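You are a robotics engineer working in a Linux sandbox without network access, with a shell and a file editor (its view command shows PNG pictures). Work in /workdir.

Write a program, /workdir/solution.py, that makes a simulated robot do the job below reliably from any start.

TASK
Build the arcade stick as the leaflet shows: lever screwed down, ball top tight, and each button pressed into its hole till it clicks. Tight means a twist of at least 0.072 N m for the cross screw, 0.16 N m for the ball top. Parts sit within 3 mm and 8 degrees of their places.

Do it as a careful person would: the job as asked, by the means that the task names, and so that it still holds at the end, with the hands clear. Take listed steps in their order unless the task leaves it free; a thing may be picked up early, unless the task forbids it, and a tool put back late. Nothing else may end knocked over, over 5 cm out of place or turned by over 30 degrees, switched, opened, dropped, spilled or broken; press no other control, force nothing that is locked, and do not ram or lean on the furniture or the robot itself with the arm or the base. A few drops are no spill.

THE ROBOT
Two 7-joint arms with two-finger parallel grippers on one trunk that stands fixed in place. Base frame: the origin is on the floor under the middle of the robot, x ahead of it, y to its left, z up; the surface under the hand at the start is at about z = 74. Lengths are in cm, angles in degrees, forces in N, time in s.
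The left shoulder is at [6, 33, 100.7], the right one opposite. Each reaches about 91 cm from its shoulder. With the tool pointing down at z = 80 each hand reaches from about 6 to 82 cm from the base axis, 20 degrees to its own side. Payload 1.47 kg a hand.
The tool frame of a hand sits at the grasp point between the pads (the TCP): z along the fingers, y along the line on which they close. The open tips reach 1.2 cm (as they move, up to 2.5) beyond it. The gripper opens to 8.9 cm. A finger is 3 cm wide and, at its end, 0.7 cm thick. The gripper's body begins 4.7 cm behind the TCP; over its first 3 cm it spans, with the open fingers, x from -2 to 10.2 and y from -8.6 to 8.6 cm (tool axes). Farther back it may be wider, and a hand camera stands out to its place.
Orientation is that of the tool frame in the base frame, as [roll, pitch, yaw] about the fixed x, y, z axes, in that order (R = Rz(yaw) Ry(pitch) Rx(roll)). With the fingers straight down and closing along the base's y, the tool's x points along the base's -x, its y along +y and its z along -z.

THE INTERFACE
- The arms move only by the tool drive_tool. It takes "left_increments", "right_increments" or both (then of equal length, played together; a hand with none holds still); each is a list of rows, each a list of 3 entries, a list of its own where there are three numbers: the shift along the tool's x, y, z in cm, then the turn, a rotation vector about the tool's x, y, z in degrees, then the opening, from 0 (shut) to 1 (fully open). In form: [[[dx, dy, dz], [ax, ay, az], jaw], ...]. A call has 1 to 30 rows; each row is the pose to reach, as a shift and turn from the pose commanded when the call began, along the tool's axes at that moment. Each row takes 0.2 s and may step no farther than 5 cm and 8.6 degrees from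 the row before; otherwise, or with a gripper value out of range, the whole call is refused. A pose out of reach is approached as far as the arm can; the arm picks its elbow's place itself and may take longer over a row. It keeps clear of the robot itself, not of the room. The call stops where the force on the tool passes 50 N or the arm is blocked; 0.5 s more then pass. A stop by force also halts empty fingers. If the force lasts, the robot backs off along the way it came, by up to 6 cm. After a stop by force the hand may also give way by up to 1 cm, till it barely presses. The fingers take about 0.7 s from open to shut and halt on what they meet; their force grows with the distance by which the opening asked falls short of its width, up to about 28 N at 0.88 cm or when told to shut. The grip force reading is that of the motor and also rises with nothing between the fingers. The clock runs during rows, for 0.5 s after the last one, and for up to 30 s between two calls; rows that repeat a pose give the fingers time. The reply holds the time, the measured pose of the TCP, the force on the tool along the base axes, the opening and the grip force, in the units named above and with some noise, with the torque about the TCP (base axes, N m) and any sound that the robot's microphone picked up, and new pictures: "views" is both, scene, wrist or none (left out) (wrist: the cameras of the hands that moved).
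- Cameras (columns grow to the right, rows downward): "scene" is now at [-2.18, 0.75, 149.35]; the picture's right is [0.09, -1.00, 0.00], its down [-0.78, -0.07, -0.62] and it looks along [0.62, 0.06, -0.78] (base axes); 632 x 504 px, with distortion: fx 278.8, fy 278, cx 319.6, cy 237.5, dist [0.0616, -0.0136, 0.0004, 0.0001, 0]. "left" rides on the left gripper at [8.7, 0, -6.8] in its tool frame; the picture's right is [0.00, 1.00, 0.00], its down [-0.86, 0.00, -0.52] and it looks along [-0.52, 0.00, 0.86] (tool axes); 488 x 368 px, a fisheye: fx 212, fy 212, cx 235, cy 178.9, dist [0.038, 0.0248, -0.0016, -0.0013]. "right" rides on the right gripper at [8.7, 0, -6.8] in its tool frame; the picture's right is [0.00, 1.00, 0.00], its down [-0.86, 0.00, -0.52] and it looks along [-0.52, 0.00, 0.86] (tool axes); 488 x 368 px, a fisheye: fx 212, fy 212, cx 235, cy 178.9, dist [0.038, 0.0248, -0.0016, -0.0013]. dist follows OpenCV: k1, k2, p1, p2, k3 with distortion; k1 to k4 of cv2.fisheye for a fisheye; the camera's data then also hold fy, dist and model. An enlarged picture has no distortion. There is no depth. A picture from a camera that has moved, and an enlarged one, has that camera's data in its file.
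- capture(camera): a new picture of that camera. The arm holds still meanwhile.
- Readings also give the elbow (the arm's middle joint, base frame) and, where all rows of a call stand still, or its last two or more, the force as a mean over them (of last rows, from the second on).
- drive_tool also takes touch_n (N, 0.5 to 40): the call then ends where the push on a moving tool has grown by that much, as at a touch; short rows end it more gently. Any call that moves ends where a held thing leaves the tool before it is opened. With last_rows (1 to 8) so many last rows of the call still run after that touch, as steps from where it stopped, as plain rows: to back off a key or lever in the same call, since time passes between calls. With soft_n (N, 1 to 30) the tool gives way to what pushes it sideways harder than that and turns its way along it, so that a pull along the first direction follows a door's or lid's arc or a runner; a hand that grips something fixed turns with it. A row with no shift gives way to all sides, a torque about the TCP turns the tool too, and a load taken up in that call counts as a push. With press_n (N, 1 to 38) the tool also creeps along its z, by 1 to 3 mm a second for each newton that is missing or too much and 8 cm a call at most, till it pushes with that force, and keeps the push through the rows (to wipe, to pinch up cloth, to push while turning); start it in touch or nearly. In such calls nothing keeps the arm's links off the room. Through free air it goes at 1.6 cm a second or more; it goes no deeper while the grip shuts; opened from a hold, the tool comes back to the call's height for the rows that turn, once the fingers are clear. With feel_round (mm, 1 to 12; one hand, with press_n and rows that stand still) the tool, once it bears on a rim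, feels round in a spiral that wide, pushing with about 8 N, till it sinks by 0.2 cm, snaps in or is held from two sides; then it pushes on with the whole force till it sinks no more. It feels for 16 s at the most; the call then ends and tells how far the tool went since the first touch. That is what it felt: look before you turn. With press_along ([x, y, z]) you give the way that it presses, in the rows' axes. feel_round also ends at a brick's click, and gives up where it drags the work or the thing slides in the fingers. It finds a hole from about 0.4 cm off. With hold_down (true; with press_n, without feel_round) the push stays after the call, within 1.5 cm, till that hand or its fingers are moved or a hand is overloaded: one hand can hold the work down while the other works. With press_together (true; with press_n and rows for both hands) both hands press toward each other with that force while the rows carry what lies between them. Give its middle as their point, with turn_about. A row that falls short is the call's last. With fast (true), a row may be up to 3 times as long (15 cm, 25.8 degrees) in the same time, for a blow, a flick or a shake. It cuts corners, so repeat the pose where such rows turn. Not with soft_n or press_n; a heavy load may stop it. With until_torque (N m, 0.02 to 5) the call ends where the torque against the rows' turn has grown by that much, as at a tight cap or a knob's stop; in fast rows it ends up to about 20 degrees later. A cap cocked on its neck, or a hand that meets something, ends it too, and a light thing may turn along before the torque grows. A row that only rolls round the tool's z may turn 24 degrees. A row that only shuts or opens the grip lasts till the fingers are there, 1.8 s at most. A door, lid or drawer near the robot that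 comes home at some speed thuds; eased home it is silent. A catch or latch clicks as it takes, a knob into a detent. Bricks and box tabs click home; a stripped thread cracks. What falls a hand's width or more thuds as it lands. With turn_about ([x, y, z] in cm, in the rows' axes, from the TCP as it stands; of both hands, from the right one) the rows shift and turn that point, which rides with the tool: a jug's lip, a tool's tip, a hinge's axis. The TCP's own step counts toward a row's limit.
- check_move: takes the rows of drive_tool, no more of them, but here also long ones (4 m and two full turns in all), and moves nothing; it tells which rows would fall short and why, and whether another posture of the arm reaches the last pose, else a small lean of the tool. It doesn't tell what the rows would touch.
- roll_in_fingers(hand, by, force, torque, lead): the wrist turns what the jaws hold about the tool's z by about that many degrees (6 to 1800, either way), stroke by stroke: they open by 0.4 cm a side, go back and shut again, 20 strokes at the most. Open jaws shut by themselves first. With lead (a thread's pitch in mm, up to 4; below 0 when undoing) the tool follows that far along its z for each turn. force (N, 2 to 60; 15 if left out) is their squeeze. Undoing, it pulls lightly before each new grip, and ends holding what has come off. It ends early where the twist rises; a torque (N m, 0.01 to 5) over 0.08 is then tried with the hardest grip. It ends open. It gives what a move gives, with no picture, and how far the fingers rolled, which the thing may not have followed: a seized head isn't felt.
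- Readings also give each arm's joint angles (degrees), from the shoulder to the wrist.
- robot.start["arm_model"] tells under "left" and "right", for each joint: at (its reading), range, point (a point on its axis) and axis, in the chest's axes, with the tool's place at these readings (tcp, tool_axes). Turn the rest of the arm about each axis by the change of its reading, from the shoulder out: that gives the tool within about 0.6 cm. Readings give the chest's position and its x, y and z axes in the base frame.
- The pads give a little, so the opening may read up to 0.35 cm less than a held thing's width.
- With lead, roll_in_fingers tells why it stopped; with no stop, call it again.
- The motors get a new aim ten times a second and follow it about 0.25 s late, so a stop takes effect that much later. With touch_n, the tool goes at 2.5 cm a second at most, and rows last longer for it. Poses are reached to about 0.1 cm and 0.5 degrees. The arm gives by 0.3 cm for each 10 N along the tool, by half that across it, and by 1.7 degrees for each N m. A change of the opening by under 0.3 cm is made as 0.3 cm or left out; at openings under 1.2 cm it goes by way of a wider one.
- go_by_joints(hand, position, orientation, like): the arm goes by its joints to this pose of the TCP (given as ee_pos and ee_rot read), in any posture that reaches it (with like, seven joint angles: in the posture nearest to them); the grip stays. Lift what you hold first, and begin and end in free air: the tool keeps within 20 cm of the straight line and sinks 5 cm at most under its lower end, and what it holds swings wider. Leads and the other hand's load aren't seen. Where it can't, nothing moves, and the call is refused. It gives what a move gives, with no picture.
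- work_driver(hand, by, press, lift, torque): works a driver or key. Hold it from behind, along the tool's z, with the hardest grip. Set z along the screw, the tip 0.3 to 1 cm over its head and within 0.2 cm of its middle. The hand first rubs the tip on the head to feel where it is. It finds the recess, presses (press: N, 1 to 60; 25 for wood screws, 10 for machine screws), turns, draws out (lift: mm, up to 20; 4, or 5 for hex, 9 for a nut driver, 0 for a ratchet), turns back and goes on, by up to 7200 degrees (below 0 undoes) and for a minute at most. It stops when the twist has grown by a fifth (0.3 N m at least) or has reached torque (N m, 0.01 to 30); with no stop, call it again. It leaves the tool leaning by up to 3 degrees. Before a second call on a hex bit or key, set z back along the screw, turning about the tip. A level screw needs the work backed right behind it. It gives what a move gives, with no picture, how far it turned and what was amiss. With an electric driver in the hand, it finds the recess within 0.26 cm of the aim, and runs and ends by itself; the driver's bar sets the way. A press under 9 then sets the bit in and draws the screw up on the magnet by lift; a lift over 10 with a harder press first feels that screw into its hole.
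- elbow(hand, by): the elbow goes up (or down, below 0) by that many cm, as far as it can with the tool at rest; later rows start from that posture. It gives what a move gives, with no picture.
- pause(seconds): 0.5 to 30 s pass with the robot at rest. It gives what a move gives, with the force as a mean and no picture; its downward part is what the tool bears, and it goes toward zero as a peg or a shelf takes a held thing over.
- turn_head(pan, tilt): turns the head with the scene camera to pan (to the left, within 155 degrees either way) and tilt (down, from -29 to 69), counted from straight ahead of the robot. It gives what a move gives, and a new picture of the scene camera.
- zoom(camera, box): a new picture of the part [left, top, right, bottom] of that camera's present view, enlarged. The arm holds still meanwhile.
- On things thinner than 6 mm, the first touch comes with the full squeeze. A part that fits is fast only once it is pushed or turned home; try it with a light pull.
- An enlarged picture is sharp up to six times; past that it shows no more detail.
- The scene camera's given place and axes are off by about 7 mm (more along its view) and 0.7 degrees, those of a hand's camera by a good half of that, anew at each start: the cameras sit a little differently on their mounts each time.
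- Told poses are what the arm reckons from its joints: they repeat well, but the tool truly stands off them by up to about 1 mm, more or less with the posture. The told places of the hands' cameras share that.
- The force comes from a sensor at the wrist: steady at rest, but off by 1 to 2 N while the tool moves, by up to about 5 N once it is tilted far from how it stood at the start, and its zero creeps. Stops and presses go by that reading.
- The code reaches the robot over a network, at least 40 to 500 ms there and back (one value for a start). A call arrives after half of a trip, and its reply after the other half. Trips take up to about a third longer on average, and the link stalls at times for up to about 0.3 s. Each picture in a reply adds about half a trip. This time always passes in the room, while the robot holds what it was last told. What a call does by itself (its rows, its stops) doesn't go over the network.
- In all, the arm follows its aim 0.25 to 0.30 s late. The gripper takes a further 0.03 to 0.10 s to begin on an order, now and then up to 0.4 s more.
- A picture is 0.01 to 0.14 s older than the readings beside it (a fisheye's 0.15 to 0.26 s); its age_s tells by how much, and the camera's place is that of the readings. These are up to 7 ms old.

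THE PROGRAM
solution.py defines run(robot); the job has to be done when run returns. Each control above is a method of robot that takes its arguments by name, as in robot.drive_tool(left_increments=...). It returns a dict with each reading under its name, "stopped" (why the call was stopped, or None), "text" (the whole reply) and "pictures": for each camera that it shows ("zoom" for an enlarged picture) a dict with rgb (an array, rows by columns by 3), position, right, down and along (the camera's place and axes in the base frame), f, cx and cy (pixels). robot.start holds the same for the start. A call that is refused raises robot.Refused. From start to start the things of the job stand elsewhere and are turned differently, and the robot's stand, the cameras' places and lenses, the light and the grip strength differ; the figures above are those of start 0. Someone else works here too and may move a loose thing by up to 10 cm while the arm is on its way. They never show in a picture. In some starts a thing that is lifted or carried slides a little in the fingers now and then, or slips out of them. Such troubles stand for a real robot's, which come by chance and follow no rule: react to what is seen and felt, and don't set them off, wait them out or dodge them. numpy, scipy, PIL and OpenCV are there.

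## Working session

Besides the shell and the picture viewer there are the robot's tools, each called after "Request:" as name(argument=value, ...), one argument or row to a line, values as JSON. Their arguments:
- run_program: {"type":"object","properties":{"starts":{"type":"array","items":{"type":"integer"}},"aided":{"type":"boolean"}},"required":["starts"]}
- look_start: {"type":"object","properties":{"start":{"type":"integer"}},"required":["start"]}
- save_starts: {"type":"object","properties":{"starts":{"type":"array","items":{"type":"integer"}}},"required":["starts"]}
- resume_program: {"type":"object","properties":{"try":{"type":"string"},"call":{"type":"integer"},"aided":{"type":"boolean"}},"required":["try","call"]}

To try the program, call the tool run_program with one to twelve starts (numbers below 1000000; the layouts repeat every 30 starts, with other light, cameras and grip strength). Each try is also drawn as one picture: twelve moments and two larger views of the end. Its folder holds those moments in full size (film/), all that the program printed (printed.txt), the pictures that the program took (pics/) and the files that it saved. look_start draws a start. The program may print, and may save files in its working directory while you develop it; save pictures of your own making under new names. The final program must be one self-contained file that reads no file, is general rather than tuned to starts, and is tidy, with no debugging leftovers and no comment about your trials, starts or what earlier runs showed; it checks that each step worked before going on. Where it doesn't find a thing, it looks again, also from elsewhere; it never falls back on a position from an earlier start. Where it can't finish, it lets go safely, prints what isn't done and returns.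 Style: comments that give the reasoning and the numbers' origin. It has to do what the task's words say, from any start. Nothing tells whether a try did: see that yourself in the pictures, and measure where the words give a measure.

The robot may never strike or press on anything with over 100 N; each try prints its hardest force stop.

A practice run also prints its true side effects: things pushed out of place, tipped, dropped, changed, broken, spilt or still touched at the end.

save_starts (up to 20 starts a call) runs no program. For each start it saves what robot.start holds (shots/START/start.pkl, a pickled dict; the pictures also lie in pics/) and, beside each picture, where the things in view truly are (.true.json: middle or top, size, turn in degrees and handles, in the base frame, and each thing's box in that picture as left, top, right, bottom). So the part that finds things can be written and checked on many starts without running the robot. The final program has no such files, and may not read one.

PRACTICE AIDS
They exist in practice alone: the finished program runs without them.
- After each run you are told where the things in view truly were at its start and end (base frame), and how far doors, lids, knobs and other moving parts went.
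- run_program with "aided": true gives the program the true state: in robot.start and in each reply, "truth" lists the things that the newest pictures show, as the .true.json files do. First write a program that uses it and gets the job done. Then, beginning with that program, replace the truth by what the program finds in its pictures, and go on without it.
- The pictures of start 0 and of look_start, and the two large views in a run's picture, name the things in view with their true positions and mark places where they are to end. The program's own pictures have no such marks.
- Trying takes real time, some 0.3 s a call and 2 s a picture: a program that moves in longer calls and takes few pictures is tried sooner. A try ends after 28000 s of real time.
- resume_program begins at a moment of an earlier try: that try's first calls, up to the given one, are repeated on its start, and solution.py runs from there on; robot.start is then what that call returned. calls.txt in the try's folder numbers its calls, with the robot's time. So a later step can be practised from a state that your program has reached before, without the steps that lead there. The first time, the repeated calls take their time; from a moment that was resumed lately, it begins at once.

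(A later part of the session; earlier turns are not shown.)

```bash
cd /workdir/dev && ls && wc -l p?_*.py && cat p7_steps.py
```

```text
_f.py
_snip.py
_snip2.py
base.py
bfit.py
blob.sh
cal0.pkl
cam.py
dev.sh
ds.py
ed.py
fake.py
geo1.py
geo2.py
geo3.py
kin.py
lay.py
leaflets.pkl
lib.py
lows.py
mk.sh
mkworlds.py
mont.py
ov.py
ov2.py
p1_core.py
p2_view.py
p3_parts.py
p4_find.py
p5_bench.py
p6_handling.py
p7_steps.py
r.sh
rv.py
s.sh
sim.py
sims.sh
sum.py
t1.py
t2.py
t3.py
t4.py
t5.py
t6.py
t_blob.py
t_dev.py
t_truth.py
test_dump.py
test_find.py
test_plan.py
test_turn.py
undef.py
worlds.pkl
   486 p1_core.py
   325 p2_view.py
   150 p3_parts.py
   279 p4_find.py
   403 p5_bench.py
   350 p6_handling.py
   379 p7_steps.py
  2372 total


# ---------------------------------------------------------------- bringing the case within reach

# The driver stands on the left, and with it in its hand the left arm reaches 66 from its shoulder.
# Pressing a button takes an upright hand, which reaches 72. A little is kept in hand on both.
DRIVING_REACH, PRESSING_REACH = 64.5, 69.5
DRIVER_BERTH = 14       # the hand, turning the ball, sweeps 12 round the lever

# The case is pinched between a side of the square hole and the wall next to it, 1.6 deep.
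PINCHES = ([Grip((-8, y, 0), (tip_reach(FULL_OPEN) - 1.6) * UP, FULL_OPEN, 7.26, (0, 180), (0, 8)) for y in (-5.37, 5.37)]
           + [Grip((-12.12, 0, 0), (tip_reach(6.4) - 1.6) * UP, 6.4, 4.76, (90, 270), (0, 8))])


def reach_to_spare(bench, origins, axes):
    """By how much all the work on the case would lie within reach, for each of these places of it."""
    def gaps(points, place):
        return np.linalg.norm((origins[:, None] + np.array(points) @ axes.T - place)[..., :2], axis=2)

    holes = [hole for hole, _ in BUTTON_HOLES.values()]
    nearer = np.minimum(*(gaps(holes, hand.arm.shoulder) for hand in bench.hands))
    return np.min([DRIVING_REACH - gaps(SCREW_HOLES, bench.left.arm.shoulder).max(1), PRESSING_REACH - nearer.max(1),
                   gaps([SQUARE_HOLE], bench.middle('block'))[:, 0] - DRIVER_BERTH], 0)


def best_pinch(bench, shift, skip):
    """The grip, hand, lean and facing by which the case is best slid by `shift`; None if there is none."""
    best, way = -np.inf, None
    for grip in PINCHES:
        for hand in bench.hands:
            for lean in grip.leans:
                positions, tools = grip.poses(*bench.pose('case'), lean)
                merit = np.min([merits(hand, positions + share * shift, tools, grip.opening, grip.rise, skip=['case', *skip])
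                                for share in np.linspace(0, 1, 4)], 0) - lean / 8 + 0.1 * grip.width
                if merit.max() > best:
                    best, way = merit.max(), (grip, hand, lean, merit.argmax())
    return way


def plan_slide(bench):
    """The least slide that brings the case within reach, and the loose parts that lie in its way."""
    origin, axes = bench.pose('case')
    rim = rectangle(origin, CASE_LENGTH, CASE_WIDTH, axes, 14)[:, 0]
    rim = np.vstack([rim, origin + (np.array([(1, 1), (1, -1), (-1, 1), (-1, -1)]) * [CASE_LENGTH / 2, CASE_WIDTH / 2]) @ axes[:, :2].T])
    shifts = np.array([(x, y, 0) for x in range(-30, 7) for y in range(-20, 21)], float)
    shifts = shifts[(reach_to_spare(bench, origin + shifts, axes) > 1.5) & (shifts[:, 0] + rim[:, 0].min() > 30)]
    swept = rim + np.linspace(0, 1, 12)[:, None, None, None] * shifts[:, None]
    cost, in_way = np.linalg.norm(shifts, axis=1), {}
    for name, blocks in bench.room.items():
        if name != 'case':
            gaps = np.min([block.level_distance(swept).min(2) for block in blocks], 0)
            in_way[name] = gaps.min(0) < np.minimum(2.5, gaps[0] - 0.3)
            cost = cost + np.where(in_way[name], 10 if name in MOVING_GRIPS else np.inf, 0)     # a part to move costs as much as 10 cm
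    for k in np.argsort(cost)[:12]:
        names = [name for name in in_way if in_way[name][k]]
        if cost[k] < np.inf and best_pinch(bench, shifts[k], names):
            return shifts[k], names
    return None, []


def bring_case_within_reach(bench):
    for _ in range(3):
        origin, axes = bench.pose('case')
        if reach_to_spare(bench, origin[None], axes)[0] > 0:
            return
        shift, in_way = plan_slide(bench)
        if shift is None:
            return      # the margins are generous, so the work may still go where the case is
        for name in in_way:
            bench.room['path'] = [Block(origin + share * shift, TABLE, CASE_LENGTH, CASE_WIDTH, bearing(axes[:, 0]), 1.5)
                                  for share in np.linspace(0, 1, 5)]
            try:
                shunt(bench, name, bench.nearer_hand(bench.middle(name) + bench.seat(name)[0]))
            finally:
                del bench.room['path']
        way = best_pinch(bench, shift, ())
        if way is None:
            raise Failed('the case cannot be taken hold of')
        grip, hand = way[:2]
        close_on(bench, 'case', *way)
        start = hand.position
        hand.shift(shift, step=0.7)
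        origin, axes = bench.pose('case')
        bench.put('case', origin + (hand.position - start) * [1, 1, 0], axes)
        hand.set_opening(grip.opening)
        hand.shift(8 * UP * (level_gap(hand.position, hand.arm.shoulder) < 66) + 4 * UP)
        # The pinch is off the middle, so the case may have turned in it on the way.
        bench.sight(hand, 'case', span=4, focus=bench.seat('lever')[0] + 3 * UP)


# ---------------------------------------------------------------- the leaflet's steps

def on_case(bench, hand, point):
    """The two functions that `insert` needs for a mouth at this point of the case's frame."""
    def mouth():
        origin, axes = bench.pose('case')
        return origin + axes @ point, axes

    def aim():
        bench.sight(hand, 'case', focus=at_height(mouth()[0], CASE_TOP))
        return mouth()
    return mouth, aim


def fit_part(bench, name, mating, point):
    """Fetches a part and lowers it into the mouth at this point of the case. Returns the hand, still shut."""
    origin, axes = bench.pose('case')
    hand = fetch(bench, name, mating.targets(origin + axes @ point, axes))
    insert(bench, hand, mating, *on_case(bench, hand, point))
    return hand


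def leave_seated(bench, hand):
    """Lets a part go, and checks that it has dropped into its seat."""
    name = hand.held.name
    let_go(hand, hand.held.grip.rise)
    hand.set_opening(FULL_OPEN)
    if not bench.confirm(hand, name):
        raise Failed(f'the {name} has not dropped into its place')


def set_lever_in(bench, name):
    # The fingertips stand out 0.65 under the plate, so the lever drops by that much.
    mating = Mating(0, 2.3, 1.6, up=2.5, back=4, yaws=(0, 180), feel=True)
    leave_seated(bench, fit_part(bench, name, mating, SQUARE_HOLE))


def stand_screw_up(bench, hand):
    """Swings a screw from across the fingers to along them, by leaning its shank on a wall of the case.

    The head stays 0.7 above the case's edge and a little over a shank's radius outside it, while the hand
    turns from a lean of 50 degrees to upright. The screw turns between the pads at about 4 N. A millimetre
    more or less to the wall makes some 10 degrees, so it is measured, and leaned on again from closer by if need be.
    """
    if bench.peer(hand, 'case'):
        bench.sight(hand, 'case')
    walls = [(np.array([side * CASE_LENGTH / 2, along, 0]), 90 - 90 * side) for side in (-1, 1) for along in range(-6, 7, 3)]
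    walls += [(np.array([along, side * CASE_WIDTH / 2, 0]), 90 * side) for side in (-1, 1) for along in range(-12, 13, 3)]

    def pose(wall, lean, out, up):
        (point, angle), (origin, axes) = wall, bench.pose('case')
        tool = tool_axes(bearing(axes[:, 0]) + angle, lean)
        return origin + axes @ (point + out * heading(angle)) + up * UP - tool @ head, tool

    head = hand.held.origin + hand.held.axes @ hand.held.grip.point
    merit = np.min([merits(hand, *map(np.array, zip(*(pose(wall, lean, 1.5, 0.7) for wall in walls))), hand.width, 3, skip=['case'])
                    for lean in (50, 25, 0)], 0)
    merit -= 0.01 * np.array([level_gap(pose(wall, 0, 0, 0)[0], hand.position) for wall in walls])
    wall = next((walls[k] for k in np.argsort(-merit)[:6] if merit[k] > -np.inf and hand.travel(*pose(walls[k], 50, 2.5, 3.5), 3)), None)
    if wall is None:
        raise Failed('no wall of the case is free to stand the screw up on')
    held = hand.held

    def slant():
        return math.degrees(math.atan2(held.axes[0, 2], -held.axes[2, 2]))

    for gap in (0.28, 0.17, 0.06):
        head, lean = held.origin + held.axes @ held.grip.point, min(50, slant() - 15)
        hand.move(*pose(wall, lean, 1.6, 2), about=head)
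        hand.move(*pose(wall, lean, 1.6, 0.7))
        hand.move(*pose(wall, lean, gap + 0.15, 0.7), step=0.3)
        hand.move(*pose(wall, 0, gap, 0.7), about=head)
        hand.move(*pose(wall, 0, 1.5, 0.7))
        hand.move(*pose(wall, 0, 1.5, 3.5))
        swing = turn([0, slant(), 0])
        held.origin, held.axes = head + swing @ (held.origin - head), swing @ held.axes
        bench.sight_held(hand)
        if slant() < 14:
            return
    raise Failed('the screw would not stand up in the fingers')


def set_screw_in(bench, name):
    point, (origin, axes) = SEATS[name], bench.pose('case')
    # The screw will be swung by about 75 degrees between the fingers, which the plan has to allow for.
    slanted = np.array([tipped(yaw, 75) for yaw in ALL_ROUND])
    hand = fetch(bench, name, Targets(origin + axes @ point + 0.8 * UP, slanted, 3.5))
    stand_screw_up(bench, hand)
    mouth, sight_case = on_case(bench, hand, point)

    def aim():
        hole, axes = sight_case()
        view = hand.camera.look(hole, 1.5)
        _, hole, _ = search(view, PLATE_HOLE, [(hole, axes)], 0.25, 0.02)
        hole, _, share = settle([view], PLATE_HOLE, hole, axes, 0.1 * LEVEL, [], (0.05, 0.03))
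        return (hole, axes) if share > LEAST_SHARE else mouth()

    # Let go before its tip is through the plate and well into the case, it would topple.
    insert(bench, hand, Mating(-SCREW_LENGTH, 0.75, 0.5, up=1.6, back=0.8), mouth, aim)
    leave_seated(bench, hand)


def drive_screw(bench, name):
    if name not in bench.placed:
        set_screw_in(bench, name)
    # A screw that stands loose in its hole has the top of its head 0.95 above the plate.
    mating, point = Mating(0, 0, 0, up=1.6, back=0.8, yaws=range(0, 360, 30)), SEATS[name] + 0.95 * UP
    origin, axes = bench.pose('case')
    hand = bench.left if bench.left.held else bench.right if bench.right.held else fetch(
        bench, 'driver', mating.targets(origin + axes @ point, axes))
    for nudge in 2.5 * NUDGES[1:6]:
        position, tool = line_up(bench, hand, mating, *on_case(bench, hand, point))
        position = position + nudge @ [heading(bearing(tool[:, 0]) + a) for a in (0, 90)]
        hand.move(position + 1.2 * UP, tool)
        hand.move(position + 0.7 * UP, tool)
        # The driver's own clutch lets go at 0.3 N m or more, well over the 0.072 that are asked for.
        hand.heard = ''
        reply = hand.read(bench.robot.work_driver(hand=hand.name, by=7200, press=12, lift=4))
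        hand.move(at_height(hand.position, position[2] + 2.5), tool)
        if 'twist' in str(reply['stopped']) and 'click' in hand.heard:
            return
    bench.placed.remove(name)       # the bit may have flicked it out, so it has to be looked for
    raise Failed(f'the {name} could not be driven home')


def put_driver_back(bench):
    for hand in bench.hands:
        if hand.held and hand.held.name == 'driver':
            def mouth():
                origin, axes = bench.pose('block')
                return origin + BLOCK_HEIGHT * UP, axes if axes[:, 1] @ bench.green_side > 0 else turn(180 * UP) @ axes

            def aim():
                bench.sight(hand, 'block')
                return mouth()

            depth = TABLE + BLOCK_HEIGHT - DRIVER_TIP
            insert(bench, hand, Mating(0, depth + 0.1, depth - 0.5, up=2.5, back=2.5, yaws=(0,), force=9), mouth, aim)
            pose = hand.held.pose(hand)
            let_go(hand, 7)
            bench.put('driver', *pose)


SHAFT_TOP = SEATS['lever'] + LEVER_HEIGHT * UP


def put_washer_on(bench, name):
    # It is let go 1.6 above its seat, where leaning fingers still clear the screws' heads.
    leave_seated(bench, fit_part(bench, name, Mating(-0.2, 2.1, 1.4, up=2, back=3, feel=True), SHAFT_TOP))


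def grip_ball_on_shaft(bench):
    """Shuts a hand on the ball where the thread begins, which is 0.45 inside its hole. Returns the hand."""
    origin, axes = bench.pose('ball')
    if level_gap(origin, bench.seat('ball')[0]) < 0.5:
        way = best_way(bench, 'ball', FITTING_GRIPS['ball'], Targets(origin, np.array([tipped(yaw, 0) for yaw in ALL_ROUND]), 1.0))
        if way is None:
            raise Failed('the ball top cannot be reached on the shaft')
        close_on(bench, 'ball', *way)
        return way[1]
    try:
        hand = fit_part(bench, 'ball', Mating(-BALL_FLAT, 0.7, 0.28, up=2, back=3), SHAFT_TOP)
    except WouldNotGoIn:
        # Its hole may lie askew, yet too low to be seen. A quarter turn brings it into view.
        free_hands(bench)
        turn_over(bench, 'ball', bench.nearer_hand(bench.middle('ball')), 85)
        raise
    hand.part_with()
    return hand


def screw_ball_on(bench, name):
    hand = grip_ball_on_shaft(bench)
    bench.forget(name)
    for _ in range(4):
        # 0.16 N m are asked for; the rest covers the error of the wrist's sensor.
        reply = hand.read(bench.robot.roll_in_fingers(hand=hand.name, by=1800, force=15, torque=0.25, lead=1.0))
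        if 'twist' in str(reply['stopped']):
            break
    hand.set_opening(5)
    hand.shift(4.5 * UP)
    if 'twist' not in str(reply['stopped']) or not bench.confirm(hand, name):
        raise Failed('the ball top did not screw down')


def set_button_in(bench, name):
    # Its foot is rounded off by 0.4, so from about that depth on it finds its way. It is let go with the
    # fingertips 1 above the case, over the caps of its neighbours.
    leave_seated(bench, fit_part(bench, name, Mating(0, 0.8, 0.35, up=2, back=3, force=5), BUTTON_HOLES[name][0]))


def press_button(bench, name):
    cap = bench.seat(name)[0] + BUTTON_HEIGHT * UP
    tools = np.array([tool_axes(facing) for facing in ALL_ROUND])
    positions = np.tile(cap + tip_reach(0) * UP, (len(tools), 1))
    options = [(merit - 0.02 * level_gap(hand.position, cap), hand, tool)
               for hand in bench.hands for merit, tool in zip(merits(hand, positions, tools, 0, 3), tools)]
    merit, hand, tool = max(options, key=lambda option: option[0])
    if merit == -np.inf:
        raise Failed(f'the {name} button is out of reach')
    hand.opening, hand.heard = 0, ''
    hand.go(positions[0] + 3 * UP, tool, 3.5)
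    hand.lower(positions[0] - 0.5 * UP, tool, slowly=1.2, touch_n=4)
    if not -0.45 < hand.position[2] - positions[0, 2] < 0.7:
        raise Failed(f'the {name} button is not under the fingers')
    # Push fits take up to about 35 N; the arm gives 0.3 cm for 10 N, so the last steps add 4 N each.
    for force in (15, 26, 33, 38, None, None):
        if 'snap' in hand.heard or 'click' in hand.heard:
            break
        if force:
            hand.hold(6, press_n=force)
        elif hand.force[2] < 42:
            hand.shift(-0.12 * UP)
    hand.shift(3 * UP)
    if 'snap' not in hand.heard and 'click' not in hand.heard:
        raise Failed(f'the {name} button did not click')


# ---------------------------------------------------------------- the whole job

def free_hands(bench):
    """After a mishap: backs off, and puts away whatever is still held."""
    for hand in bench.hands:
        if hand.position[2] < 100:
            hand.shift(4 * UP, touch_n=10)
        if hand.held and abs(hand.width - hand.held.grip.width) > 0.5:
            hand.part_with()
        if hand.held and hand.held.name == 'driver':
            put_driver_back(bench)
        elif hand.held:
            if hand.held.name in SCREWS:
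                hand.held.origin, hand.held.axes = hand.held.as_taken       # set on its tip, it lies down by itself
            set_down(bench, hand, resting_places(bench, hand.held.name, hand, hand.held.tilt))


SEATING_STEPS = (set_lever_in, set_screw_in, put_washer_on, set_button_in)


def mishaps(bench):
    """What a step can end in. A fit that has nothing to go on raises a ValueError."""
    return Failed, ValueError, bench.robot.Refused


def persist(bench, step, *arguments):
    """Does a step. After a mishap it frees the hands, looks the table over again and starts the step anew."""
    mishap = None
    for _ in range(6):
        try:
            if mishap:
                try:
                    free_hands(bench)
                except Failed:
                    bench.survey()
                    free_hands(bench)
                if step != Bench.survey:
                    bench.survey()
            if step in SEATING_STEPS and arguments[0] in bench.placed:
                return None     # it has fallen right into its place
            return step(bench, *arguments)
        except mishaps(bench) as failure:
            mishap = failure
            print(f'Setback: {mishap}.')
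    raise mishap


def run(robot):
    bench = Bench(robot)
    steps = [('find the parts', Bench.survey), ('bring the case within reach', bring_case_within_reach),
             ('set the lever in', set_lever_in, 'lever')]
    steps += [(f'set the {name} in', set_screw_in, name) for name in SCREWS]
    steps += [(f'drive the {name}', drive_screw, name) for name in SCREWS]
    steps += [('put the driver back', put_driver_back), ('put the washer on', put_washer_on, 'washer'),
              ('screw the ball top on', screw_ball_on, 'ball')]
    for name in BUTTON_HOLES:
        steps += [(f'set the {name} button in', set_button_in, name), (f'press the {name} button home', press_button, name)]
    try:
        while steps:
            persist(bench, *steps[0][1:])
            steps.pop(0)
        print('The arcade stick is built.')
    except mishaps(bench):
        print('Not done: ' + '; '.join(step[0] for step in steps) + '.')
        try:
            free_hands(bench)
        except mishaps(bench) as failure:
            print(f'Still in the hand: {failure}.')
    for hand in bench.hands:
        with contextlib.suppress(Failed):
            hand.rest()
```

```bash
cd /workdir/dev && cat p5_bench.py
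```

```text
# ---------------------------------------------------------------- what lies where

# Where each part's frame ends up, in the case's frame.
SEATS = {'lever': SQUARE_HOLE - 3.0 * UP, 'washer': SQUARE_HOLE + 0.9 * UP, 'ball': SQUARE_HOLE + 5.1 * UP,
         **{name: hole + 0.25 * UP for name, hole in zip(SCREWS, SCREW_HOLES)},
         **{name: hole - FLANGE_BOTTOM * UP for name, (hole, _) in BUTTON_HOLES.items()}}
# How far above that it may be seen once it has dropped in. Loose screws stand 0.5 high.
PLAY = {'lever': 0.25, 'washer': 0.3, 'ball': 0.3, **dict.fromkeys(SCREWS, 0.9), **dict.fromkeys(BUTTON_HOLES, 0.5)}
# A screw that has not dropped in leans in its hole: its tilts, each with how far its head then stands out.
LEANING = ((23, 0.45), (31, 0.75), (39, 1.05), (55, 1.2), (73, 1.35))

# Where the hands' cameras go to look the table over (y is mirrored for the right one). The second
# set sees into what the tall things hide from the first; it is added when something has gone amiss.
FIRST_SCAN = ((42, 42), (68, 42), (68, 14), (42, 14))
SECOND_SCAN = ((36, 28), (54, 54), (77, 32), (71, 3), (55, 26))
SCAN_HEIGHT = 114

LEAST_SCORE = 0.14      # of a sighting in a wide view; the grey button on the grey table gets about 0.2
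LEAST_SHARE = 0.35      # of an outline in a close view; an outline in the wrong place gets under 0.3


def least_share(name):
    """The buttons and the ball have clear outlines, but are so alike that each half fits the others."""
    return 0.55 if name in BUTTON_HOLES or name == 'ball' else LEAST_SHARE


class Held:
    """A part in a hand: its pose in the tool frame, the Grip that it was taken by, and the tilt at which it lay."""

    def __init__(self, name, grip, origin, axes, tilt):
        self.name, self.grip, self.origin, self.axes, self.tilt = name, grip, origin, axes, tilt
        self.as_taken = origin, axes

    def spheres(self):
        spheres = KINDS[self.name].spheres
        return np.c_[self.origin + spheres[:, :3] @ self.axes.T, spheres[:, 3]]

    def pose(self, hand):
        return hand.to_base(self.origin), hand.axes @ self.axes

    def tool_poses(self, origins, axes):
        """The poses of the tool that bring the part to these poses."""
        tools = axes @ self.axes.T
        return origins - tools @ self.origin, tools


class Bench:
    """What is known of the things on the table, and the looking that keeps it up to date."""

    def __init__(self, robot):
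        self.robot, self.room, self.poses = robot, Room(), {}
        self.placed = []        # the parts that sit in the case, and so move with it
        self.missed = []        # (name, place) of sightings that a close look did not bear out
        self.partings = []      # (name, place) of each part as it left a hand, the latest first
        self.gripped = []       # the pose of the tool at each try to take something
        self.green_side = None  # where the green end of the driver's bar pointed when it stood in its block
        self.surveys = 0
        self.hands = self.left, self.right = [Hand(robot, name, self.room, self.partings) for name in ('left', 'right')]
        for hand, partner in (self.hands, self.hands[::-1]):
            hand.camera, hand.partner = Camera(robot, hand.name, hand), partner
        self.head = Camera(robot, 'scene')

    def put(self, name, origin, axes):
        self.poses[name], self.room[name] = (origin, axes), KINDS[name].blocks(origin, axes)
        for part in self.placed if name == 'case' else ():
            self.put(part, *self.seat(part))

    def forget(self, name):
        self.poses.pop(name, None)
        self.room.pop(name, None)

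    def pose(self, name):
        if name not in self.poses:
            raise Failed(f'the {name} is nowhere to be seen')
        return self.poses[name]

    def middle(self, name):
        origin, axes = self.pose(name)
        return origin + axes @ KINDS[name].middle

    def seat(self, name):
        origin, axes = self.pose('case')
        return origin + axes @ SEATS[name], axes

    def floor(self, place):
        """The point on which a thing would lie at this place: on the table, the case, the rack or the lever's plate."""
        under = [self.room[name][0] for name in ('case', 'rack', 'block', 'lever') if name in self.room]
        return at_height(place, max([TABLE] + [block.top for block in under if block.level_distance(place) < 0]))

    def nearer_hand(self, point):
        return self.left if point[1] > 0 else self.right

    # ---- close looks

    def in_sight(self, eyes, name):
        """Which of these camera places have a free line of sight to a thing."""
        point = self.middle(name) + 0.5 * UP
        line = point + np.linspace(0.05, 1, 24)[:, None, None] * (eyes - point)
        return self.room.distance(line, skip=[name]).min(0) > 0.3

    def peer(self, hand, name, away_from=None, heights=(7, 11, 16, 22), leans=(25, 10, 40, 55),
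             facings=(0, -40, 40, -80, 80, -120, 120)):
        """Takes a hand's camera to a close, free view of a thing, if asked a different one than before."""
        point = self.middle(name)
        outward = bearing(point - hand.arm.shoulder)
        options = [(height, tool_axes(outward + facing, lean)) for height in heights for lean in leans for facing in facings]
        tools = np.array([tool for _, tool in options])
        positions = point + np.outer([height for height, _ in options], UP) - 2 * tools[:, :, 2]
        eyes, hand.opening = hand.camera.eyes(positions, tools), hand.opening if hand.held else FULL_OPEN
        good = (hand.rate(positions, tools, hand.opening) > 2) & self.in_sight(eyes, name)
        if away_from is not None:
            good &= np.linalg.norm((eyes - away_from)[:, :2], axis=1) > 6
        return any(hand.travel(positions[k], tools[k]) for k in np.flatnonzero(good)[:4])

    def sight(self, hand, name, span=1.0, focus=None):
        """Measures a thing, or its part round `focus`, from where the hand is. It may lie up to `span` off."""
        kind, (origin, axes) = KINDS[name], self.pose(name)
        solid = case_solid(self.placed) if name == 'case' else kind.solid
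        view = hand.camera.look(self.middle(name) if focus is None else focus, min(kind.size, 8) + span + 0.6)
        view.floor = self.floor(origin)[2] - 0.1 if name in BUTTON_HOLES else 0
        turnable = kind.period or name in BUTTON_HOLES and kind.nearest_rest(axes) == 85
        turns = np.arange(-4 - 2 * span, 5 + 2 * span) * 2 if turnable else (0,)
        grain = float(np.clip(kind.size / 25, 0.04, 0.12))
        _, origin, axes = search(view, solid, [(origin, turn(a * UP) @ axes) for a in turns], span, grain)
        origin, axes, share = settle([view], solid, origin, axes, np.diag([0.15, 0.15, 0.05]),
                                     [2 * UP] if turnable else [], (2.5 * grain, 1.2 * grain, 0.6 * grain))
        if share < least_share(name):
            self.missed.append((name, self.middle(name)))
            raise Failed(f'the {name} is not where it was')
        self.put(name, origin, axes)
        return view

    def circle_ball(self):
        """Looks for the ball's hole from low down, on three sides. False if it can't be told how the ball lies."""
        hand, looks = self.nearer_hand(self.middle('ball')), []
        for side in (-120, 0, 120):
            if self.peer(hand, 'ball', heights=(4, 7), leans=(-35, -20, 0), facings=side + np.array([0, -20, 20])):
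                looks.append((self.sight(hand, 'ball', span=2), self.middle('ball')))
        if looks:
            self.put('ball', self.middle('ball'), ball_axes(looks))
        return len(looks) == 3 or tilt_of(self.pose('ball')[1]) > 0

    def sight_held(self, hand):
        """Measures how a part sits in the fingers; it may have slid down, or turned between the pads."""
        held, kind = hand.held, KINDS[hand.held.name]
        origin, axes = held.pose(hand)
        along, across, down = hand.axes.T

        def look(point, radius):
            view = hand.camera.look(origin + axes @ point, radius)
            view.load = NOTHING
            return view

        def swung(tilts):
            return [(origin + (axes - turned) @ held.grip.point, turned) for turned in turn(np.outer(tilts, across)) @ axes]

        if held.name == 'driver':
            # The cross on its top tells how far it has slid, and then the bit how it leans.
            views, grain = [look(17.5 * UP, 8), look(UP, 2.4)], 0.05
            origin = driver_by_cross(views[0], origin, axes, across)
            _, origin, axes = search(views[1], driver_solid(DRIVER_CHIN, DRIVER_BIT), swung(np.arange(-4, 4.01, 0.1)),
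                                     0.24, 0.03, np.array([across, UP]))
            solid, turns = driver_solid(DRIVER_CROSS, DRIVER_SIDES, DRIVER_CHIN, DRIVER_BIT), [across, 0.5 * along]
        else:
            views, grain = [look(kind.centre, kind.size + 0.7)], float(np.clip(kind.size / 40, 0.025, 0.08))
            solid, turns = kind.solid, [] if held.name == 'ball' else [3 * across, 0.7 * along]
            _, origin, axes = search(views[0], solid, swung(range(-21, 22, 3) if turns else [0]), 16 * grain, grain,
                                     np.array([across / 8, UP]))
        origin, axes, share = settle(views, solid, origin, axes, [0.12 * along, 0.05 * across, 0.08 * down], turns,
                                     (2.5 * grain, 1.5 * grain, grain), held.grip.point)
        if share < LEAST_SHARE:
            raise Failed(f'the {held.name} does not sit in the fingers as it should')
        held.origin, held.axes = hand.to_tool(origin), hand.axes.T @ axes

    def seen_seated(self, hand, name):
        """Whether a part is seen in its seat, from where the hand is."""
        kind, (seat, axes), play = KINDS[name], self.seat(name), PLAY[name]
        view = hand.camera.look(seat + kind.middle + play / 2 * UP, kind.size + play / 2 + 0.6)
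        view.floor = seat[2] if name in SCREWS else CASE_TOP - 0.1
        grain = float(np.clip(kind.size / 40, 0.025, 0.08))
        _, origin, _ = search(view, kind.solid, [(seat + play / 2 * UP, axes)], play / 2 + 0.15, grain,
                              np.array([hand.axes[:, 1] / 5, UP]))
        origin, _, share = settle([view], kind.solid, origin, axes, np.diag([0.05, 0.05, 0.15]), [], (2 * grain, grain))
        least = 0.55 if name in SCREWS else least_share(name)       # a screw that leans in its hole still gets 0.4
        return share > least and level_gap(origin, seat) < 0.3 and origin[2] - seat[2] < play

    def confirm(self, hand, name, looked_at=True):
        """Checks that a part sits in its seat, if need be from a second side. If so it now belongs to the case."""
        self.put(name, *self.seat(name))
        seated = looked_at and self.seen_seated(hand, name)
        if not seated and self.peer(hand, name, hand.camera.eyes(hand.position, hand.axes), leans=(0, 10, 25, 40)):
            with contextlib.suppress(Failed):       # the last hole to be filled leaves little to see of the case
                self.sight(hand, 'case', focus=self.seat('lever')[0] + 8 * self.pose('case')[1][:, 0] + 3 * UP)
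            seated = self.seen_seated(hand, name)
        if seated:
            self.placed.append(name)
        else:
            self.forget(name)
        return seated

    def likely_poses(self, name, place):
        """The ways in which a part may lie at a place. A button may also stand, or be cocked, in a hole there."""
        kind, floor = KINDS[name], self.floor(place)
        poses = [kind.resting(floor, yaw, tilt) for tilt in ((0,) if name == 'ball' else kind.rests)
                 for yaw in (range(0, 360, 6) if tilt % 180 or name == 'lever' else (0,))]
        if name == 'ball' and level_gap(place, self.seat(name)[0]) < 1.5:
            return [(self.seat(name)[0] + height * UP, np.eye(3)) for height in (0, 0.3, 0.6, 0.9)]
        if name == 'washer':
            poses.append((at_height(place, WASHER_TOP), np.eye(3)))
        for other in BUTTON_HOLES if name in BUTTON_HOLES else ():
            mouth = at_height(self.seat(other)[0], CASE_TOP)
            if other not in self.placed and level_gap(mouth, place) < 2.5:
                poses += [(mouth - depth * axes[:, 2], axes) for depth in (0.4, 1.0, 1.7, 2.3)
                          for axes in [np.eye(3)] + [tipped(yaw, 12) for yaw in range(0, 360, 45)]]
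        return poses

    def two_views(self, name, origin, axes, span):
        """Close views of a part that lies within `span` of this pose: from two sides, if those can be had."""
        kind, hand, views = KINDS[name], self.nearer_hand(origin), []
        self.put(name, origin, axes)
        while len(views) < 2 and self.peer(hand, name, views[0].eye if views else None):
            views.append(hand.camera.look(origin + axes @ kind.centre, kind.size + span))
        self.forget(name)
        return views

    def inspect_screw_hole(self, name):
        """Looks for a screw that leans in its hole with only its tip in. Returns whether it is there."""
        hole, axes = self.seat(name)
        views = self.two_views(name, hole + UP, axes, 1.0)
        if len(views) < 2:      # from one side alone, a lean toward the camera looks like one away from it
            return False
        for view in views:
            view.floor = hole[2]
        poses = [(hole + out * axes[:, 2], axes) for tilt, out in LEANING for axes in (tipped(yaw, tilt) for yaw in range(0, 360, 10))]
        matches = max(zip(*(trials(view, SCREW, poses, 0.2, 0.03) for view in views)),
                      key=lambda matches: sum(score for score, _, _ in matches))
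        fits = [settle([view], SCREW, origin, axes, 0.06 * np.eye(3), 4 * LEVEL, (0.06, 0.03))
                for view, (_, origin, axes) in zip(views, matches)]
        if min(share for _, _, share in fits) > 0.5:        # the empty hole gets about 0.4
            self.put(name, *fits[-1][:2])
        return name in self.poses

    def inspect(self, name, place, span=1.2):
        """Looks closely for a part within `span` of a place, however it may lie. Returns whether it is there."""
        self.forget(name)
        kind, poses, floor = KINDS[name], self.likely_poses(name, place), self.floor(place)[2]
        views = self.two_views(name, *poses[0], span)
        if not views:
            return False
        for view in views:
            view.floor = floor - 0.1

        def best(options):      # at a wrong height, the views disagree about the place
            option = max(options, key=lambda matches: np.mean([score for score, _, _ in matches])
                         - 0.15 * min(level_gap(matches[0][1], matches[-1][1]), 1))
            return max(option, key=lambda match: match[0])

        def fitted(origin, axes):
            cocked = name in BUTTON_HOLES and origin[2] < floor - 0.2
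            turns = 5 * LEVEL if cocked else [3 * UP] if kind.period or kind.nearest_rest(axes) == 85 else []
            origin, axes, _ = settle(views, kind.solid, origin, axes, np.diag([0.2, 0.2, 0.3 if cocked else 0.05]),
                                     turns, (0.3, 0.15, 0.08), kind.middle)
            # Each posture of the arm has its own small error, so each view is judged by itself.
            shares = [settle([view], kind.solid, search(view, kind.solid, [(origin, axes)], 0.3, 0.05)[1], axes,
                             0.08 * np.eye(3), [], (0.12, 0.06))[2] for view in views]
            return min(shares), origin, axes

        if name in SCREWS:
            score, origin, axes = best(zip(*(screw_matches(view, poses) for view in views)))
            origin, axes, _ = settle(views, SCREW, origin, axes, np.diag([0.08, 0.08, 0.04]), [3 * UP], (0.1, 0.06, 0.03))
            there = score > 0.76        # a screw matches by 0.9, the edges of other things by 0.7 at most
        else:
            # A rough match can't tell one end of a button from the other, so each way of lying is fitted.
            ways = [[pose for pose in poses if kind.nearest_rest(pose[1]) == tilt] for tilt in kind.rests]
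            share, origin, axes = max((fitted(*best(zip(*(trials(view, kind.solid, way, span, 0.08) for view in views)))[1:])
                                       for way in ways if way), key=lambda fit: fit[0])
            there = share > least_share(name)
        # It must not be a neighbour that was taken for it.
        if there and self.room.distance(origin + axes @ kind.middle + 0.1 * UP, skip=['case', 'rack', 'lever']) > 0.1:
            self.put(name, origin, axes)
        return name in self.poses

    # ---- looking the whole table over

    def scan(self, places):
        """Wide views from above, by hand."""
        views = {hand: [] for hand in self.hands}
        for hand in self.hands:
            hand.opening = hand.opening if hand.held else FULL_OPEN
            for x, y in places:
                eye = np.array([x, y * hand.arm.side, SCAN_HEIGHT])
                tool = tool_axes(bearing(eye - hand.arm.shoulder), 15)
                if hand.travel(eye - tool @ hand.camera.mount[0], tool):
                    views[hand].append(hand.camera.look(at_height(eye, TABLE), 20))
        return views

    def find(self, name, views, skip=()):
        """Takes the best sighting of a thing. Each time that a close look missed it there halves a place's score."""
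        found = [(score / 2 ** sum(name == other and level_gap(origin, place) < 1.5 for other, place in self.missed), origin, axes)
                 for score, origin, axes in sightings(views, KINDS[name], self.room.blocks(skip)) if score > LEAST_SCORE]
        if found:
            self.put(name, *max(found, key=lambda item: item[0])[1:])

    def survey(self):
        """Finds anew all that is neither in the case nor in a hand."""
        if not self.surveys:
            # Till the tall things are found, all is taken to be as high as the driver, and the leaflet behind.
            self.room['unknown'] = [Block((50, 0), 97, 60, 160), Block((100, 0), 101, 40, 160)]
        for hand in self.hands:
            hand.rest()
        overviews = [self.head.look(np.array(point), radius)
                     for point, radius in (((60.0, 30, 85), 38), ((60.0, -30, 85), 38), ((88.0, 3, 86), 45))]
        by_hand = self.scan(FIRST_SCAN + SECOND_SCAN if self.surveys else FIRST_SCAN)
        views = sum(by_hand.values(), [])
        in_hand = [hand.held.name for hand in self.hands if hand.held]
        # The red button and the ball are alike in colour and size, and what is lost may have fallen over.
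        doubtful = ['red', 'ball'] + [name for name in KINDS if self.surveys and name not in self.poses]
        doubtful += [name for name, _ in self.missed] + [name for name, (_, axes) in self.poses.items() if tilt_of(axes) > 30]
        for name in KINDS:
            if name not in self.placed:
                self.forget(name)
        self.room.pop('unknown', None)
        self.find('case', views, skip=self.placed)
        if not self.surveys:        # the hands' cameras may still be off by 1.5 cm at that distance
            self.room['leaflet'] = [LeafletBlock(*find_leaflet(overviews[2], views), 1.5)]
        if 'driver' not in in_hand:
            self.find('driver', overviews[:2], skip=list(self.room))
            # The head camera may be 3 cm off.
            self.room['driver'] = [Block(self.middle('driver'), DRIVER_TIP + DRIVER_LENGTH, radius=6)]
        for hand in self.hands:
            if not hand.camera.error.any():
                self.put('case', *calibrate(hand, *self.pose('case'), by_hand[hand]))
        if not self.surveys:
            self.room['leaflet'] = [LeafletBlock(*find_leaflet(overviews[2], views), 0.4)]
        self.surveys += 1
        if 'driver' not in in_hand:
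            self.find_driver(views)
        self.find_parts(views, in_hand, doubtful)
        if self.surveys == 1 and any(name not in self.poses for name in KINDS):
            self.find_parts(views + sum(self.scan(SECOND_SCAN).values(), []), in_hand, doubtful)

    def find_driver(self, views):
        """Measures the driver from close by. Its top is square, so the block and the bar have to tell how it is turned."""
        hand = self.nearer_hand(self.middle('driver'))
        if not self.peer(hand, 'driver'):
            raise Failed('the driver cannot be looked at')
        self.sight(hand, 'driver', span=4)
        origin, axes = self.pose('driver')
        views = [view for view in views if view.shows(view.project(origin))]

        def block_score(turned):
            return sum(search(view, KINDS['block'].solid, [(at_height(origin, TABLE), turned)], 0.5, 0.1)[0] for view in views)

        def bar_score(turned):      # if no red end shows, it is taken the way that suits the arm
            reds = [view.colours(view.project(origin + DRIVER_RED_END @ turned.T)[None], tints(view))[..., 1] > 0.6 for view in views]
            return np.sum(reds), turned[:, 1] @ (origin - hand.arm.shoulder)

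        axes = max((axes, turn(90 * UP) @ axes), key=block_score)
        axes = max((axes, turn(180 * UP) @ axes), key=bar_score)
        self.put('driver', origin, axes)
        self.put('block', at_height(origin, TABLE), axes)
        self.green_side = axes[:, 1]

    def find_parts(self, views, in_hand, doubtful):
        missing = [name for name in KINDS if name not in (*self.poses, *in_hand)]
        # Large things come first, since each thing that is found is ruled out for the rest.
        for name in missing:
            if name not in SCREWS:
                self.find(name, views, skip=['rack'] if name == 'washer' else [])
        if 'rack' in self.poses and 'washer' in self.poses and 'washer' not in self.placed:
            origin, axes = self.poses['rack']
            if (self.middle('washer') - origin) @ axes[:, 0] > 0:
                self.put('rack', origin, turn(180 * UP) @ axes)
        if 'ball' in missing:
            self.forget('ball')     # it may have taken the red button's place
        for name in missing:
            if KINDS[name].rests and (name in doubtful or name not in self.poses):
                self.hunt(name, views)

    def hunt(self, name, views):
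        """Looks closely at the places where a part may be, the likeliest first, till it is found."""
        self.forget(name)
        kind, seat = KINDS[name], self.seat(name)[0]
        # The two screws can't be told apart, so either may lie where the other was lost.
        left_at = [place for other, place in self.partings if KINDS[other].solid is kind.solid
                   and not (other in self.placed and level_gap(place, self.seat(other)[0]) < 1)]
        if name != 'ball' and any(level_gap(place, seat) < 2.5 for place in left_at):
            if self.confirm(self.nearer_hand(seat), name, looked_at=False) or name in SCREWS and self.inspect_screw_hole(name):
                return
        others = self.room.blocks(['rack'] if name == 'washer' else [])
        upright = [] if name in SCREWS else [origin for score, origin, _ in sightings(views, kind, others) if score > LEAST_SCORE]
        on_case = [place for place in specks(views, kind, self.room.blocks(['case']), CASE_TOP, left_at)
                   if self.floor(place)[2] > TABLE] if self.surveys > 1 else []
        on_table, tried = specks(views, kind, others, TABLE, left_at), []
        for places, most, span in ((upright, 2, 1.2), (on_table, 5, 1.2), (left_at, 2, 3.0), (on_case, 4, 1.5)):
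            last = len(tried) + most
            for place in places:
                if len(tried) < last and (places is left_at or all(level_gap(place, other) > 1.3 for other in tried)):
                    tried.append(place)
                    if self.inspect(name, place, span):
                        return
```

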